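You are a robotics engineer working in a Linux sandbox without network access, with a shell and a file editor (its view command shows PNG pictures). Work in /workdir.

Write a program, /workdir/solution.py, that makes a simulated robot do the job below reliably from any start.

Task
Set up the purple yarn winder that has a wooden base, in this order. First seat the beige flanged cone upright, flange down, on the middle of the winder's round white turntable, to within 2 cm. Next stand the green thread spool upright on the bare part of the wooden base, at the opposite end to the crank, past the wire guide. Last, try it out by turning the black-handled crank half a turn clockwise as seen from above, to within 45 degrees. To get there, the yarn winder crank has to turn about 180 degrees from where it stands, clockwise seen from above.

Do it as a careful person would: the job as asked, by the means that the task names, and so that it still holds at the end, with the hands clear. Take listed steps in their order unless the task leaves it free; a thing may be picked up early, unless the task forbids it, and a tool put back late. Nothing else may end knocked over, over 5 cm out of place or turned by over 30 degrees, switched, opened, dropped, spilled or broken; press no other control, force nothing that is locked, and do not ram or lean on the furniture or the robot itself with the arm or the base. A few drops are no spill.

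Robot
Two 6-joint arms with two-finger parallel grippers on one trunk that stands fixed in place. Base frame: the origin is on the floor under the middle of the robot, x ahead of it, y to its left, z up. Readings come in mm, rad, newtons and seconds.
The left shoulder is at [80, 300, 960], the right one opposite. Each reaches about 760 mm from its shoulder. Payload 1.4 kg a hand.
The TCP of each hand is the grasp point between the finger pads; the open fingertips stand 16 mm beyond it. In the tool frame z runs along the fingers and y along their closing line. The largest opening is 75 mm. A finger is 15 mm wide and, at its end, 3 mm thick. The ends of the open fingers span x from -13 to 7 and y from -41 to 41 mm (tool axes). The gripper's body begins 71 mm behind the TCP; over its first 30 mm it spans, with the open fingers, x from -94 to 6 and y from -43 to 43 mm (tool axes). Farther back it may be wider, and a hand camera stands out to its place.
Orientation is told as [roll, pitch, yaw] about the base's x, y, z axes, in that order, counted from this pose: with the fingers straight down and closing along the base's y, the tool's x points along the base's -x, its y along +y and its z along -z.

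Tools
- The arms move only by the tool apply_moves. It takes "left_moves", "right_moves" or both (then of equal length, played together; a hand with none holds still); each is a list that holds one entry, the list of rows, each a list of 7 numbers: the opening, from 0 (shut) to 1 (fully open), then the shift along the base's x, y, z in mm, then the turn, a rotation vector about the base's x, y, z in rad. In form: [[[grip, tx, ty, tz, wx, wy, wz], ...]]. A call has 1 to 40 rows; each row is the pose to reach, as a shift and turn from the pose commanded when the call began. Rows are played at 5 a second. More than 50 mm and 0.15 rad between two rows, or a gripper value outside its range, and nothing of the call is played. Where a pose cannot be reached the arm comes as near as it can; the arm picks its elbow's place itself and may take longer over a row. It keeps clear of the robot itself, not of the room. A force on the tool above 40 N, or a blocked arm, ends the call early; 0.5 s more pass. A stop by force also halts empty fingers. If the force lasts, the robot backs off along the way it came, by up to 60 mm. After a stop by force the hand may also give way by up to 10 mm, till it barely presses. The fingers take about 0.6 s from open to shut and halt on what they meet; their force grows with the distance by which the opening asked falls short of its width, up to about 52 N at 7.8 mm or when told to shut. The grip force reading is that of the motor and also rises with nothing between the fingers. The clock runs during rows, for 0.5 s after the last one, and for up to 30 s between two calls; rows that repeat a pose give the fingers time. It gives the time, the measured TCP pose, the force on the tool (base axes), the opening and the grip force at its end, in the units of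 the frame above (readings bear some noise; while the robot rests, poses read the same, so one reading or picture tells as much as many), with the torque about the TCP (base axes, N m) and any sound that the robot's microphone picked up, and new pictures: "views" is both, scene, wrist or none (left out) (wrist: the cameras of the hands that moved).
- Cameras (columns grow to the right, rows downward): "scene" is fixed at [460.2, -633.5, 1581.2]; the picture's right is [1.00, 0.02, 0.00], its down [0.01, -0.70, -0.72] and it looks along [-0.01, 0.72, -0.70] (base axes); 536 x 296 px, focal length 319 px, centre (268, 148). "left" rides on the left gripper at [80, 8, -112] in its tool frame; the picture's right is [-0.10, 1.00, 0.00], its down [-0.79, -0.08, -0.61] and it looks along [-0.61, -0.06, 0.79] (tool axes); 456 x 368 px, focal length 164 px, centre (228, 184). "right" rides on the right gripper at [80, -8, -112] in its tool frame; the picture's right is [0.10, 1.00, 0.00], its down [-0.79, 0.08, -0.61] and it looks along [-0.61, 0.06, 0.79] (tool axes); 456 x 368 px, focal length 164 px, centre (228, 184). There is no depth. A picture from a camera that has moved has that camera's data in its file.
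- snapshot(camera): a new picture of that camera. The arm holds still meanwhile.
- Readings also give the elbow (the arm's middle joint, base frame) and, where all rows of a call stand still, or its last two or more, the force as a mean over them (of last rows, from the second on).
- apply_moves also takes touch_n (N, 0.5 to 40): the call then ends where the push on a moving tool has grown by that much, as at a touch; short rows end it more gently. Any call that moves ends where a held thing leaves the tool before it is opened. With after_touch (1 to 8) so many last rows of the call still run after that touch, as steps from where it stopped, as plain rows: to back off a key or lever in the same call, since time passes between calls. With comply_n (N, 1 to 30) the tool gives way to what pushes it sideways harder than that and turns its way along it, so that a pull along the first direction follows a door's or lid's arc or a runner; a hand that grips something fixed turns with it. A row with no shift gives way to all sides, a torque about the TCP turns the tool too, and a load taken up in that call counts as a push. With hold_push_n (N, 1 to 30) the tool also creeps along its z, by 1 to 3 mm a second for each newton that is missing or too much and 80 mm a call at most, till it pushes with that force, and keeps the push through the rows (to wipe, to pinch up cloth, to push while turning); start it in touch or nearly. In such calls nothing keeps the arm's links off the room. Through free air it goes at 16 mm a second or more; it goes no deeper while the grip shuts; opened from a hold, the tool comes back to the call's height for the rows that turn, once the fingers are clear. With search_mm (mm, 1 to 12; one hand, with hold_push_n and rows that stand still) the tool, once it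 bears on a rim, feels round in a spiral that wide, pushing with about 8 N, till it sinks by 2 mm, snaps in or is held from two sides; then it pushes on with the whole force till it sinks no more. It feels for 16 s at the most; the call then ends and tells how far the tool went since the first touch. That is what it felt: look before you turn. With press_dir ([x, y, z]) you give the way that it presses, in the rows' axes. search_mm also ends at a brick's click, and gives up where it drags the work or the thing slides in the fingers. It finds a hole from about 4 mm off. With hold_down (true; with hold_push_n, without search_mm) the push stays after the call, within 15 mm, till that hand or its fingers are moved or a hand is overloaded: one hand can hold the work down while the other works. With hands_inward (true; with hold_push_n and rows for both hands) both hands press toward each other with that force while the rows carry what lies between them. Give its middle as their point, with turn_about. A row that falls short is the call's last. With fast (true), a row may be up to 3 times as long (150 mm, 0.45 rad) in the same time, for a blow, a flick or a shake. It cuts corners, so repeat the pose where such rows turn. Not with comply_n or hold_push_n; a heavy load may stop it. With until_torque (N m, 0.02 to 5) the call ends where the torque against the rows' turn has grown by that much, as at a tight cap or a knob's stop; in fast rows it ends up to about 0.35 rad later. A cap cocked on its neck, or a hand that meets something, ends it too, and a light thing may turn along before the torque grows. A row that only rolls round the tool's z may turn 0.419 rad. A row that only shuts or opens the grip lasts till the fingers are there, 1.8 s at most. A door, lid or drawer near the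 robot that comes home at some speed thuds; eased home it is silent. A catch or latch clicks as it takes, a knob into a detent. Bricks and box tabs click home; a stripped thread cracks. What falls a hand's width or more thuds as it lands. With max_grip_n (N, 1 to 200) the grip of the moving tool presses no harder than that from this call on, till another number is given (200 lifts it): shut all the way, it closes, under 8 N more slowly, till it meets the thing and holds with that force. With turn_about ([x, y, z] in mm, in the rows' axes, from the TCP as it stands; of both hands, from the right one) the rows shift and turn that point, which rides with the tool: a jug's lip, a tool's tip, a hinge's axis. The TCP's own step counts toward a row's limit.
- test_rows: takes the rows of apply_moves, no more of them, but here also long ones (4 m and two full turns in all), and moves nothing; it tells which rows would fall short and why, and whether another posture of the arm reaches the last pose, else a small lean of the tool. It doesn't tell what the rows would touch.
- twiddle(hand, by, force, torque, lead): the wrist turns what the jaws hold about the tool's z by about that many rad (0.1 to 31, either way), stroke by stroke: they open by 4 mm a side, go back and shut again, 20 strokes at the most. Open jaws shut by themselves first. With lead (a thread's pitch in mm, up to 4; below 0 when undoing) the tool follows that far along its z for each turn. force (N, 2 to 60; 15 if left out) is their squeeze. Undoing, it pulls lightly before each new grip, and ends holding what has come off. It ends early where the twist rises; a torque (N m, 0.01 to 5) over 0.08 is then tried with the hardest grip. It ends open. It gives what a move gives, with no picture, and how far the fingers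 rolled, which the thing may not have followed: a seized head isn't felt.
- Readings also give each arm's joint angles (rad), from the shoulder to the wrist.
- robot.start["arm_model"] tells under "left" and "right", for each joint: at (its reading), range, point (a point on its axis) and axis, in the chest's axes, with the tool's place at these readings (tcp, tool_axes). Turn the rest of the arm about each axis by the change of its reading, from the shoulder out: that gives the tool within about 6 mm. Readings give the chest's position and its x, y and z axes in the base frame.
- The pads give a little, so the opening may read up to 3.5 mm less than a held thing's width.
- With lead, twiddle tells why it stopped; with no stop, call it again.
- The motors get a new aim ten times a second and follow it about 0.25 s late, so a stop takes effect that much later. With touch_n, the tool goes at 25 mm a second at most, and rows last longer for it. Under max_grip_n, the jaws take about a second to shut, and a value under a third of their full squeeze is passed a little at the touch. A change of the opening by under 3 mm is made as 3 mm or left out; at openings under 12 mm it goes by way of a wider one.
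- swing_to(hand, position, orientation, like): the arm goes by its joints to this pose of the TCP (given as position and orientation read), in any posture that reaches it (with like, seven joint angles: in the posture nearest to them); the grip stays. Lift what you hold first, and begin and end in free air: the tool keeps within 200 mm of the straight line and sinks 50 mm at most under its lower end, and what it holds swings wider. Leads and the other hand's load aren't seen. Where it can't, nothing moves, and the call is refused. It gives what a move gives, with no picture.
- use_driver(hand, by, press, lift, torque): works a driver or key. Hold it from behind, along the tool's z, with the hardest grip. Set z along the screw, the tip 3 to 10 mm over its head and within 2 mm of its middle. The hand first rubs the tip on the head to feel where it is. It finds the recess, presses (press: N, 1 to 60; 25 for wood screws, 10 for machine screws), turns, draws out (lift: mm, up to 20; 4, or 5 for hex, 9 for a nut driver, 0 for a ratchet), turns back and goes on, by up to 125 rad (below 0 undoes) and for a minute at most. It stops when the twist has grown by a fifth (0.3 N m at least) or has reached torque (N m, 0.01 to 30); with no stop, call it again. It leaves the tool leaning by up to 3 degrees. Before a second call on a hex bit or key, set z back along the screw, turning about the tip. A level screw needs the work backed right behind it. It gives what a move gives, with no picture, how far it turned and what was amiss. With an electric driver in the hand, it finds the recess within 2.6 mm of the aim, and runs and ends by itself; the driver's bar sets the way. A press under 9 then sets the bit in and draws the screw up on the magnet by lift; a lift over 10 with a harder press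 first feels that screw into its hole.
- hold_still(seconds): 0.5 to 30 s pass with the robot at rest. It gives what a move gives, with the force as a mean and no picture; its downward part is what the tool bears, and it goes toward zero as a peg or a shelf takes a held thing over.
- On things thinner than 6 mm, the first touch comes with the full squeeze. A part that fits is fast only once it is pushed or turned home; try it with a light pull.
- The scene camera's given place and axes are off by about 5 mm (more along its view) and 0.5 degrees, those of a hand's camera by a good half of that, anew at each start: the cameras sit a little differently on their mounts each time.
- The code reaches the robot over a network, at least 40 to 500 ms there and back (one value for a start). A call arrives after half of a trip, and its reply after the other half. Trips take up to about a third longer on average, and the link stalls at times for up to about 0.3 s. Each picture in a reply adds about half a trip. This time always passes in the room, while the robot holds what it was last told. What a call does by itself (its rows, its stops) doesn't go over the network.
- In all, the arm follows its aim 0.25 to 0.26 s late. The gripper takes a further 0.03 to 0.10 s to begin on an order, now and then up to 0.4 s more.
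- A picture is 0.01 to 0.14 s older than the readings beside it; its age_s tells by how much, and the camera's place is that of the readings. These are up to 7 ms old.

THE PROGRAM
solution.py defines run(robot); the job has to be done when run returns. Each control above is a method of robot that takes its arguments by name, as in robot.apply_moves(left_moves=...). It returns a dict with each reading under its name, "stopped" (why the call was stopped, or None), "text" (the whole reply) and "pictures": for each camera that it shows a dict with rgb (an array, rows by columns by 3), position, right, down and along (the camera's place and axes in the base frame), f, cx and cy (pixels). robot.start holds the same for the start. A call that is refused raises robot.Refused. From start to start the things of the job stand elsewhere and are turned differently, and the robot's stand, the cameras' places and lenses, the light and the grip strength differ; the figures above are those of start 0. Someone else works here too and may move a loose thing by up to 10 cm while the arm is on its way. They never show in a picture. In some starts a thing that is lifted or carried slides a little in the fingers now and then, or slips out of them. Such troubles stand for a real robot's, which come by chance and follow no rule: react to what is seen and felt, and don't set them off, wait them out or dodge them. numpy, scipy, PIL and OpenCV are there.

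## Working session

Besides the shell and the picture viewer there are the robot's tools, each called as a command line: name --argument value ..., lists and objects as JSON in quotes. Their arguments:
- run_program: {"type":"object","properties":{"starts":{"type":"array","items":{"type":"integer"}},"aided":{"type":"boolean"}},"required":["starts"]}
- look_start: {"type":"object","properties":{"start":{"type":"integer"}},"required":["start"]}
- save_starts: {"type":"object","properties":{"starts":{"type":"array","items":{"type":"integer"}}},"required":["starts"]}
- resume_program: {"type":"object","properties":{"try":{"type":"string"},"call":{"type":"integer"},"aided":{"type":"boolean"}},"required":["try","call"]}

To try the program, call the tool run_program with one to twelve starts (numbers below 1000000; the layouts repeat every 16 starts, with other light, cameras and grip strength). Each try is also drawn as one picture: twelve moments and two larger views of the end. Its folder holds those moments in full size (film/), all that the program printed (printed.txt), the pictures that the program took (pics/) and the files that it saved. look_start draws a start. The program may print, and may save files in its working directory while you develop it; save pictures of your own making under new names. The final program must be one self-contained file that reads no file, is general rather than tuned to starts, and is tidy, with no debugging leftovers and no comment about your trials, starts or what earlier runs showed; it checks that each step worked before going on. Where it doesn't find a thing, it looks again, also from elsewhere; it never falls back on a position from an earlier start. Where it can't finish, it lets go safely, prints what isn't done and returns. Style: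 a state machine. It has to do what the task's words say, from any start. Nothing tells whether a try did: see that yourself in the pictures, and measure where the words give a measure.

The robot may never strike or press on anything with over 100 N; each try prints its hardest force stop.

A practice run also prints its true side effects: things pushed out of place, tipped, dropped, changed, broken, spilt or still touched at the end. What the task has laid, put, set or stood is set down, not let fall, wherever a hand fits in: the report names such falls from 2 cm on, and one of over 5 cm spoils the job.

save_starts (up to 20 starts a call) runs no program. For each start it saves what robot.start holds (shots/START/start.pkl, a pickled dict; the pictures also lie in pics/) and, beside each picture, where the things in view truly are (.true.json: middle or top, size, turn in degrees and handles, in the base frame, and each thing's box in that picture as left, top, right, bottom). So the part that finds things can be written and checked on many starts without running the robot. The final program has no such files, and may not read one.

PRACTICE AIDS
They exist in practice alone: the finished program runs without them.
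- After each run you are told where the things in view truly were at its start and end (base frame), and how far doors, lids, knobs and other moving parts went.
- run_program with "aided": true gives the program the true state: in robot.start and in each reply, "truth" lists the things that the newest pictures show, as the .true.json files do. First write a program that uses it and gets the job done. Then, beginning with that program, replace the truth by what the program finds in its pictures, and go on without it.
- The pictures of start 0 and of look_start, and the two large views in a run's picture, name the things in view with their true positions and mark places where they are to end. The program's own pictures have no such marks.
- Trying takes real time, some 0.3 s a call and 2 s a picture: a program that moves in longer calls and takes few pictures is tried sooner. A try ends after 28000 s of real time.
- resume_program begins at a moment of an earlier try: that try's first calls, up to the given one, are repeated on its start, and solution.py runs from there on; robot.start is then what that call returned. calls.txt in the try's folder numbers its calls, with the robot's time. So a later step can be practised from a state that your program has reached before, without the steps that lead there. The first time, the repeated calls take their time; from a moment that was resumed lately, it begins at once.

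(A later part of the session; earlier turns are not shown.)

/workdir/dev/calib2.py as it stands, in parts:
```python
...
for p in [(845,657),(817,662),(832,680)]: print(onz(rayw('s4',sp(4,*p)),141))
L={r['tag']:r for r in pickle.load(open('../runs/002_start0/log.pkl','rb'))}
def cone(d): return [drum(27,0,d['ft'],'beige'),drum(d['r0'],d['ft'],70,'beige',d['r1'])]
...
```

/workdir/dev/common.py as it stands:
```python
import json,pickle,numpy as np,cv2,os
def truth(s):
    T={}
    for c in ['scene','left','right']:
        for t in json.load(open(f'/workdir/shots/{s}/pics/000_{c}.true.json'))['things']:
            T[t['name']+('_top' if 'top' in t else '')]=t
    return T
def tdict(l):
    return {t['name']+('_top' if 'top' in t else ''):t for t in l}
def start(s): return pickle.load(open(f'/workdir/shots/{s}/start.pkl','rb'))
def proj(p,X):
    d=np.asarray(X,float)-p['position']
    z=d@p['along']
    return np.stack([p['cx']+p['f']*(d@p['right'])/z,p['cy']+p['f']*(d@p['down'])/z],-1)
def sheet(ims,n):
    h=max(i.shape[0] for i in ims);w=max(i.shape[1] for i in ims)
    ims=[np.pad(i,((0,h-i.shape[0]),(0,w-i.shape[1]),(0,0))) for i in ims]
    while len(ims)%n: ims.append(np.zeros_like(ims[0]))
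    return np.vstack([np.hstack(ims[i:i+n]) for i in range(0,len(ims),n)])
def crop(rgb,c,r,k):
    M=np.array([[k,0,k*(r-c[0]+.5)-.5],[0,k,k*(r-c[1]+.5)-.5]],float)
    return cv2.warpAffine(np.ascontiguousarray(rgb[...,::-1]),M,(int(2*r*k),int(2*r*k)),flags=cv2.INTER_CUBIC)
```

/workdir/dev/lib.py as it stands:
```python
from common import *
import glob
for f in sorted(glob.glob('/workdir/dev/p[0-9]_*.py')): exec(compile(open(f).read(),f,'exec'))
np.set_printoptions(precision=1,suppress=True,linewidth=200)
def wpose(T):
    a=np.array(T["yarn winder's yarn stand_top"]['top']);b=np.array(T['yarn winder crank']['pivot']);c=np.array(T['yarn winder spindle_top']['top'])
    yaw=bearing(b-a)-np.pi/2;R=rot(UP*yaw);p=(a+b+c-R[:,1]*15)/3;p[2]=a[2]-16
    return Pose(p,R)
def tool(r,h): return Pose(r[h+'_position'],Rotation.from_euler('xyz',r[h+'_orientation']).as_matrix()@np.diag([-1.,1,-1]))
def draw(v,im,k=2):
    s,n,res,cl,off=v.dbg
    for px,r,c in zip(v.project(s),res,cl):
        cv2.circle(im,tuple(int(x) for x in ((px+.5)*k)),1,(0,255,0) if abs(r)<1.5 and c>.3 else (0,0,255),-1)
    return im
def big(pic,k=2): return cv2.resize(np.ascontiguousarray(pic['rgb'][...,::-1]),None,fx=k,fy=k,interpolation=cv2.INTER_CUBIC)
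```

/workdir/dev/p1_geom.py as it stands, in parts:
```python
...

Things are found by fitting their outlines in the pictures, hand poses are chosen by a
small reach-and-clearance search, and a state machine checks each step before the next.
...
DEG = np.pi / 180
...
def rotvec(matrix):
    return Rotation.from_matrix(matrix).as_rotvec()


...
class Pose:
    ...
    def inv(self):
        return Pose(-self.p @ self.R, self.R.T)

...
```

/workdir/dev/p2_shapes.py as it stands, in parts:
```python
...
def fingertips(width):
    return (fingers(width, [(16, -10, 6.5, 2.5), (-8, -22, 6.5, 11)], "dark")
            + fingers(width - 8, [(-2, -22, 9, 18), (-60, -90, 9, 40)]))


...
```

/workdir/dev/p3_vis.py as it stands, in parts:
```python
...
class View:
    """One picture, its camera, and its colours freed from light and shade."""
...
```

View /workdir/start0/pics/000_scene.png

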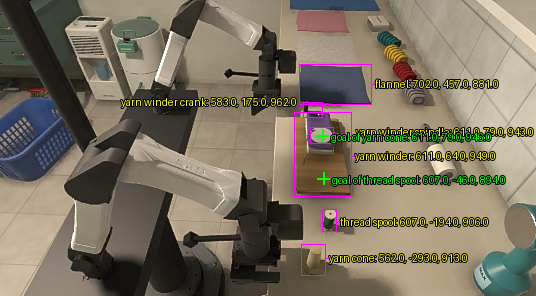

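```bash
cd /workdir/dev && cat > z.py <<'E'
from lib import *
ims=[]
for run in ('002_start0','003_start1'):
    L=pickle.load(open(f'/workdir/runs/{run}/log.pkl','rb'))
    for i,r in enumerate(L):
        h=r['hand']
        if h in r['pictures']:
            im=big(r['pictures'][h],1).copy();cv2.putText(im,f"{run[:3]} {i} {r['tag']} {h} w{r[h+'_grip_width']}",(5,15),0,.5,(0,255,255),1);ims.append(im)
print(len(ims))
cv2.imwrite('v.png',sheet(ims[:20],4))
E
python3 z.py; python3 - <<'E'
import pickle,json
L=pickle.load(open('/workdir/runs/002_start0/log.pkl','rb'))
print([k for k in L[0]])
for t in L[3]['truth']:
    if 'yarn' in t['name'] or 'spool' in t['name']: print(t)
print(L[3]['text'][:1500])
E
```

```text
30
['stopped', 'text', 'time_s', 'left_position', 'left_orientation', 'left_contact_force', 'left_torque', 'left_grip_width', 'left_gripper_force', 'left_joint angles', 'left_elbow', 'right_position', 'right_orientation', 'right_contact_force', 'right_torque', 'right_grip_width', 'right_gripper_force', 'right_joint angles', 'right_elbow', 'right hand out of reach, approached as far as the arm can', "right joints allow a turn about the tool's z of", 'chest position', 'chest axes', 'truth', 'pictures', 'tag', 'hand', 'cmd']
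{'name': 'yarn cone', 'centre': [520.0, -375.0, 913.0], 'size': [54.0, 54.0, 70.0], 'yaw': -38.0, 'tilt': 0, 'foot_top_z': [878.0, 948.0]}
{'name': 'yarn winder spindle', 'top': [611.0, 79.0, 946.0], 'size': [60.0, 60.0], 'yaw': 178.0}
{'name': 'thread spool', 'centre': [607.0, -194.0, 906.0], 'size': [27.0, 27.0, 56.0], 'yaw': -57.0, 'tilt': 0, 'foot_top_z': [878.0, 934.0]}
{'name': "yarn winder's yarn stand", 'top': [607.0, -46.0, 894.0], 'size': [100.0, 84.0], 'yaw': 178.0}
{'name': 'yarn winder crank', 'centre': [583.0, 175.0, 962.0], 'handles': [[569.0, 176.0, 974.0]], 'moves': 'turns', 'axis': [0.0, 0.0, -1.0], 'pivot': [614.0, 174.0, 938.0], 'now': -0.0, 'shut_open': [0.0, 360.0]}
{'name': 'yarn winder spindle', 'centre': [611.0, 79.0, 943.0], 'moves': 'turns', 'axis': [0.0, 0.0, -1.0], 'pivot': [611.0, 79.0, 938.0], 'now': -0.0, 'shut_open': [0.0, 360.0]}
{'name': 'yarn winder', 'centre': [611.0, 64.0, 949.0], 'size': [150.0, 320.0, 143.0], 'yaw': 178.0, 'tilt': 0, 'foot_top_z': [878.0, 1021.0]}
time_s: 6.2
left_position: [398.9, 297.1, 1008.8]
left_orientation: [-0.009, -0.007, -0.01]
left_contact_force: [-1.7, 0.4, -1.4]
left_torque: [0.0, -0.04, 0.0]
left_grip_width: 75.0
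left_gripper_force: 0.1
left_joint angles: [0.005, 0.449, 0.0, 1.157, 1.529, 1.562, -0.005]
left_elbow: [194.0, 299.1, 1198.1]
right_position: [511.8, -295.7, 929.7]
right_orientation: [-0.004, -0.686, 0.012]
right_contact_force: [-4.4, 0.0, -0.6]
right_torque: [-0.01, 0.1, 0.0]
right_grip_width: 75.0
right_gripper_force: 0.0
right_joint angles: [0.01, 0.274, 0.0, 1.82, 0.361, 1.574, -0.002]
right_elbow: [151.9, -299.1, 1214.0]
right joints allow a turn about the tool's z of: [2.094, -2.094]
chest position: [-0.1, 0.2, 960.1]
chest axes: [[1.0, 0.0, 0.0], [0.0, 1.0, 0.0], [0.0, 0.0, 1.0]]
```

View /workdir/dev/v.png

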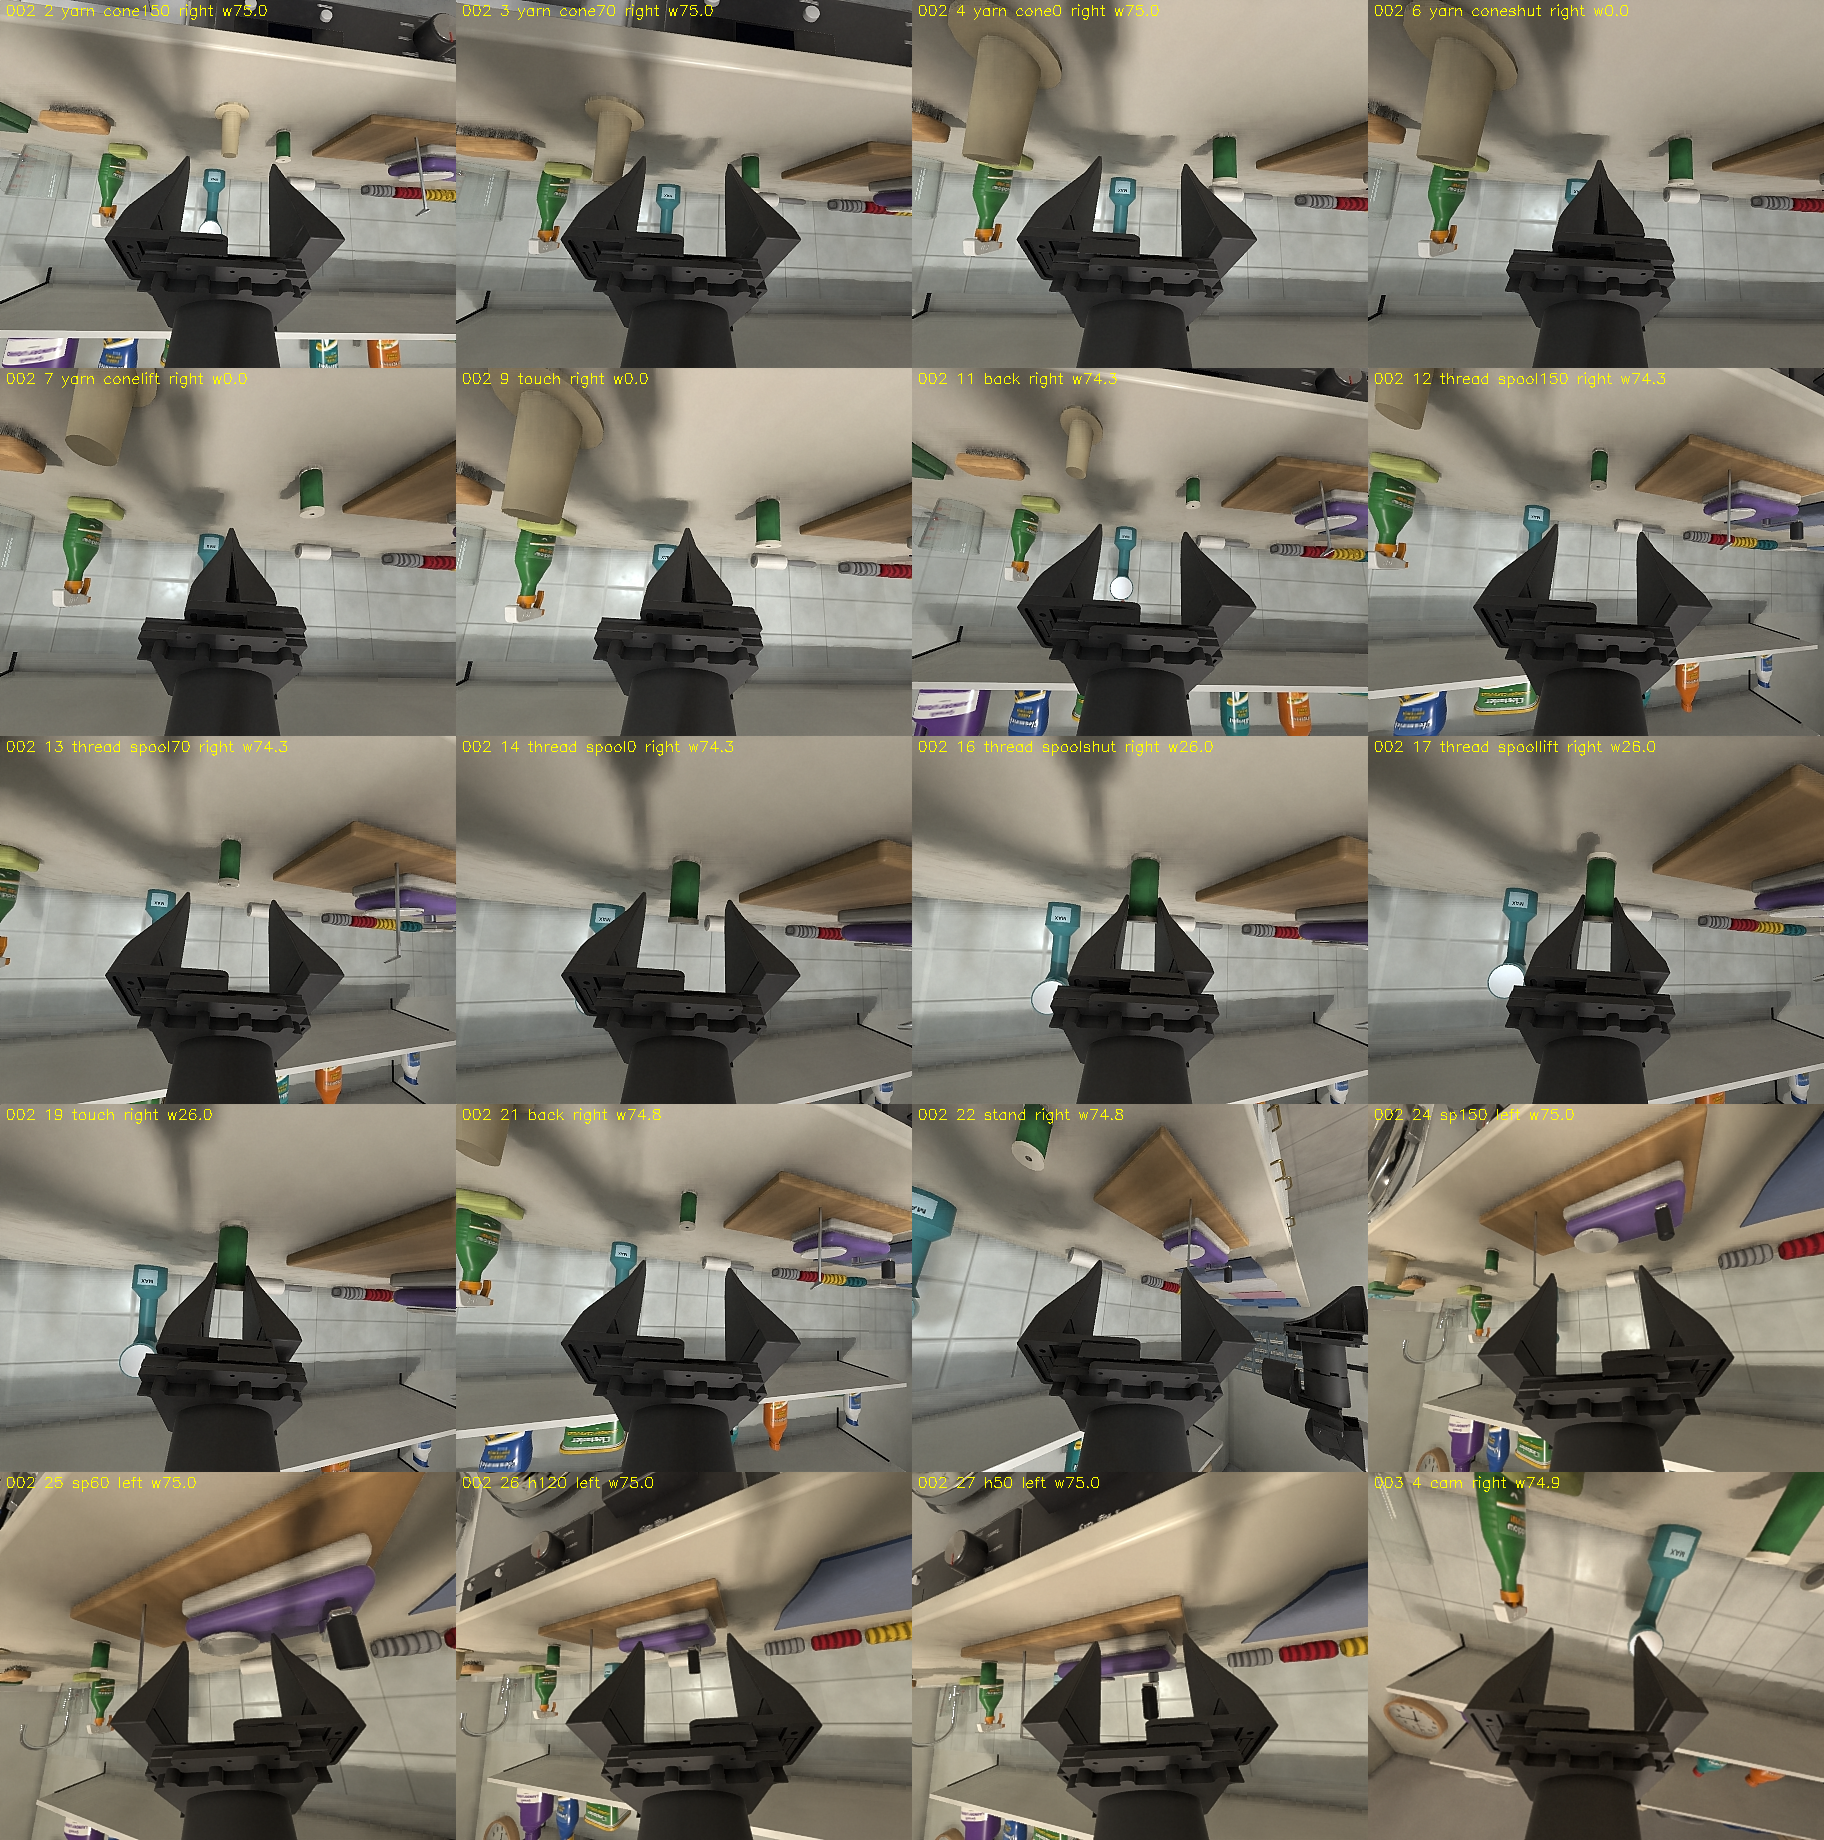

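```bash
cd /workdir/dev && cat > z.py <<'E'
from lib import *
ims=[]
data=[]
for s in range(16):
    st=start(s)
    for h in ('left','right'):
        data.append((s,h,st))
for run in ('002_start0','003_start1'):
    L=pickle.load(open(f'/workdir/runs/{run}/log.pkl','rb'))
    for i,r in enumerate(L):
        h=r['hand']
        if h in r['pictures'] and r[h+'_grip_width']>70: data.append((run,h,r))
for s,h,st in data:
    v=View(st['pictures'][h]);t=tool(st,h)
    P,sh=v.fit(fingertips(st[h+'_grip_width']),t,[4,4,4,.3*DEG,.3*DEG,.3*DEG])
    e=t.inv@P
    print(s,h,e.p,rotvec(e.R)/DEG,round(sh,2),t.inv(v.camera.p),round(v.f,1))
    ims.append(crop(draw(v,big(st['pictures'][h],3),3)[...,::-1],(228*3,180*3),220,1)[80:340])
cv2.imwrite('v.png',sheet(ims[:8]+ims[32:44],4))
E
python3 z.py
```

```text
0 left [-0.1  0.9 -3.9] [-0.  0. -0.] 0.85 [  81.6    8.1 -110.5] 163.5
0 right [-0.9  2.7  2.5] [-0.  0.  0.] 0.77 [  79.3   -7.9 -111.3] 163.5
1 left [1.7 2.2 1.6] [-0.   0.   0.1] 0.83 [  81.3    8.  -110.2] 163.5
1 right [ 0.8 -0.6 -0.7] [ 0.  0. -0.] 0.89 [  79.5   -7.6 -111.5] 163.5
2 left [ 1.8  2.2 -1.9] [-0.  0.  0.] 0.94 [  81.3    8.2 -110.4] 163.5
2 right [-1.2  0.6 -3.1] [-0.  0.  0.] 0.59 [  79.5   -7.9 -111.7] 163.5
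3 left [-2.9 -1.9  0.7] [-0.  0.  0.] 0.87 [  81.3    8.  -110.3] 163.5
3 right [-1.9 -1.2 -3.1] [ 0.  0. -0.] 0.69 [  79.6   -7.9 -111.6] 163.5
4 left [-3.7  0.3  3. ] [-0. -0.  0.] 0.88 [  81.1    8.1 -110.3] 163.5
4 right [ 4.4 -0.6 -2.6] [ 0.   0.  -0.1] 0.84 [  79.9   -8.1 -111.1] 163.5
5 left [-2.3 -2.3  2.6] [ 0.  0. -0.] 0.52 [  81.1    7.9 -110.5] 163.5
5 right [-6.4  1.5  1.7] [-0. -0.  0.] 0.82 [  79.4   -8.1 -111.4] 163.5
6 left [ 3.   1.5 -2. ] [-0.1  0.   0.1] 0.76 [  81.4    8.2 -110.5] 163.5
6 right [-2.6  0.8  0.6] [ 0.  -0.  -0.1] 0.71 [  79.7   -7.8 -111.2] 163.5
7 left [ 1.2  5.1 -1.5] [-0.  0. -0.] 0.76 [  81.3    7.9 -110.4] 163.5
7 right [ 0.1 -1.5 -5.3] [-0. -0.  0.] 0.82 [  79.6   -7.8 -111.4] 163.5
8 left [ 6.3  0.3 -5.6] [-0.1  0.   0.1] 0.71 [  81.5    7.9 -110.2] 163.5
8 right [-4.7 -0.1 -1.7] [ 0.1  0.  -0.1] 0.8 [  79.5   -7.9 -111.6] 163.5
9 left [ 0.2  0.3 -4. ] [-0.  0.  0.] 0.93 [  81.5    7.9 -110.5] 163.5
9 right [6.2 0.8 2.6] [ 0.  0. -0.] 0.3 [  79.5   -7.8 -111.3] 163.5
10 left [-0.1  0.9  2.6] [-0.1 -0.   0.1] 0.75 [  81.4    7.8 -110.3] 163.5
10 right [ 0.8  1.  -4.2] [-0.  0.  0.] 0.85 [  79.7   -8.4 -111.3] 163.5
11 left [ 2.5 -2.2  0.5] [-0.   0.   0.1] 0.71 [  81.5    8.1 -110.5] 163.5
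11 right [ 3.2 -3.3 -2.7] [ 0.  0. -0.] 0.71 [  79.6   -7.8 -111.6] 163.5
12 left [ 0.8  1.2 -1.2] [-0.  0.  0.] 0.83 [  81.4    8.  -110.3] 163.5
12 right [-1.7  0.4  0.4] [ 0.1  0.  -0.1] 0.69 [  79.3   -7.9 -111.4] 163.5
13 left [ 1.2  0.1 -1.3] [-0.1  0.   0.1] 0.73 [  81.5    8.2 -110.4] 163.5
13 right [ 4.1 -1.  -8.8] [ 0.   0.  -0.1] 0.78 [  79.5   -8.  -111.5] 163.5
14 left [ 3.1 -0.7 -2.6] [-0.  0.  0.] 0.76 [  81.4    7.8 -110.4] 163.5
14 right [-1.4 -0.6 -1.6] [ 0.1 -0.  -0.1] 0.74 [  79.7   -7.9 -111.4] 163.5
15 left [ 3.1 -2.7 -1. ] [-0.   0.   0.1] 0.73 [  81.2    7.9 -110.5] 163.5
15 right [-3.6  3.1  3.3] [ 0. -0. -0.] 0.66 [  79.5   -8.  -111.4] 163.5
002_start0 right [-0.6  2.6  1.7] [ 0.  0. -0.] 0.89 [  79.5   -7.9 -111.4] 163.5
002_start0 right [-0.7  2.5  1.5] [-0.  0. -0.] 0.92 [  79.4   -8.  -111.6] 163.5
002_start0 right [-0.6  2.4  1.5] [ 0.  0. -0.] 0.89 [  79.4   -8.1 -111.6] 163.5
002_start0 right [-0.6  2.5  1.2] [ 0.  0. -0.] 0.89 [  79.5   -7.9 -111.8] 163.5
002_start0 right [-0.6  2.2  1.4] [ 0.  0. -0.] 0.89 [  79.5   -8.3 -111.5] 163.5
002_start0 right [-0.5  2.4  1.3] [ 0.  0. -0.] 0.94 [  79.4   -8.3 -111.6] 163.5
002_start0 right [-0.6  2.5  1.3] [ 0.  0. -0.] 0.89 [  79.4   -7.9 -111.8] 163.5
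002_start0 right [-0.6  2.4  1.8] [ 0.  0. -0.] 0.91 [  79.5   -8.  -111.4] 163.5
002_start0 right [-0.6  2.6  1.8] [ 0.  0. -0.] 0.85 [  79.3   -7.7 -111.6] 163.5
002_start0 left [ 0.1  0.5 -4.2] [ 0.  0. -0.] 0.93 [  81.5    8.  -110.5] 163.5
002_start0 left [-0.8  0.6 -4.3] [-0.   0.   0.1] 0.89 [  81.2    8.  -110.5] 163.5
002_start0 left [-0.1  0.4 -4.5] [-0.  0.  0.] 0.91 [  81.3    7.6 -110.7] 163.5
002_start0 left [-0.   0.6 -4.1] [-0.  0.  0.] 0.89 [  81.6    8.2 -110. ] 163.5
003_start1 right [ 0.3 -0.9 -0.8] [0. 0. 0.] 0.85 [  79.3   -7.6 -111.6] 163.5
003_start1 right [ 0.8 -0.5 -2.1] [0. 0. 0.] 0.62 [  79.6   -7.8 -111.3] 163.5
003_start1 right [ 0.3 -0.8 -1.1] [-0.   0.   0.1] 0.8 [  79.6   -7.7 -111.5] 163.5
003_start1 left [1.3 2.4 1.2] [-0.  0.  0.] 0.91 [  81.3    8.3 -110.4] 163.5
003_start1 left [0.9 2.2 1.1] [-0.  0.  0.] 0.91 [  81.1    8.1 -110.4] 163.5
003_start1 left [0.5 1.7 2.7] [-0.  0.  0.] 0.54 [  81.2    8.1 -110.3] 163.5
003_start1 left [1.2 2.4 1. ] [-0.  0.  0.] 0.94 [  81.8    8.1 -110.6] 163.5
```

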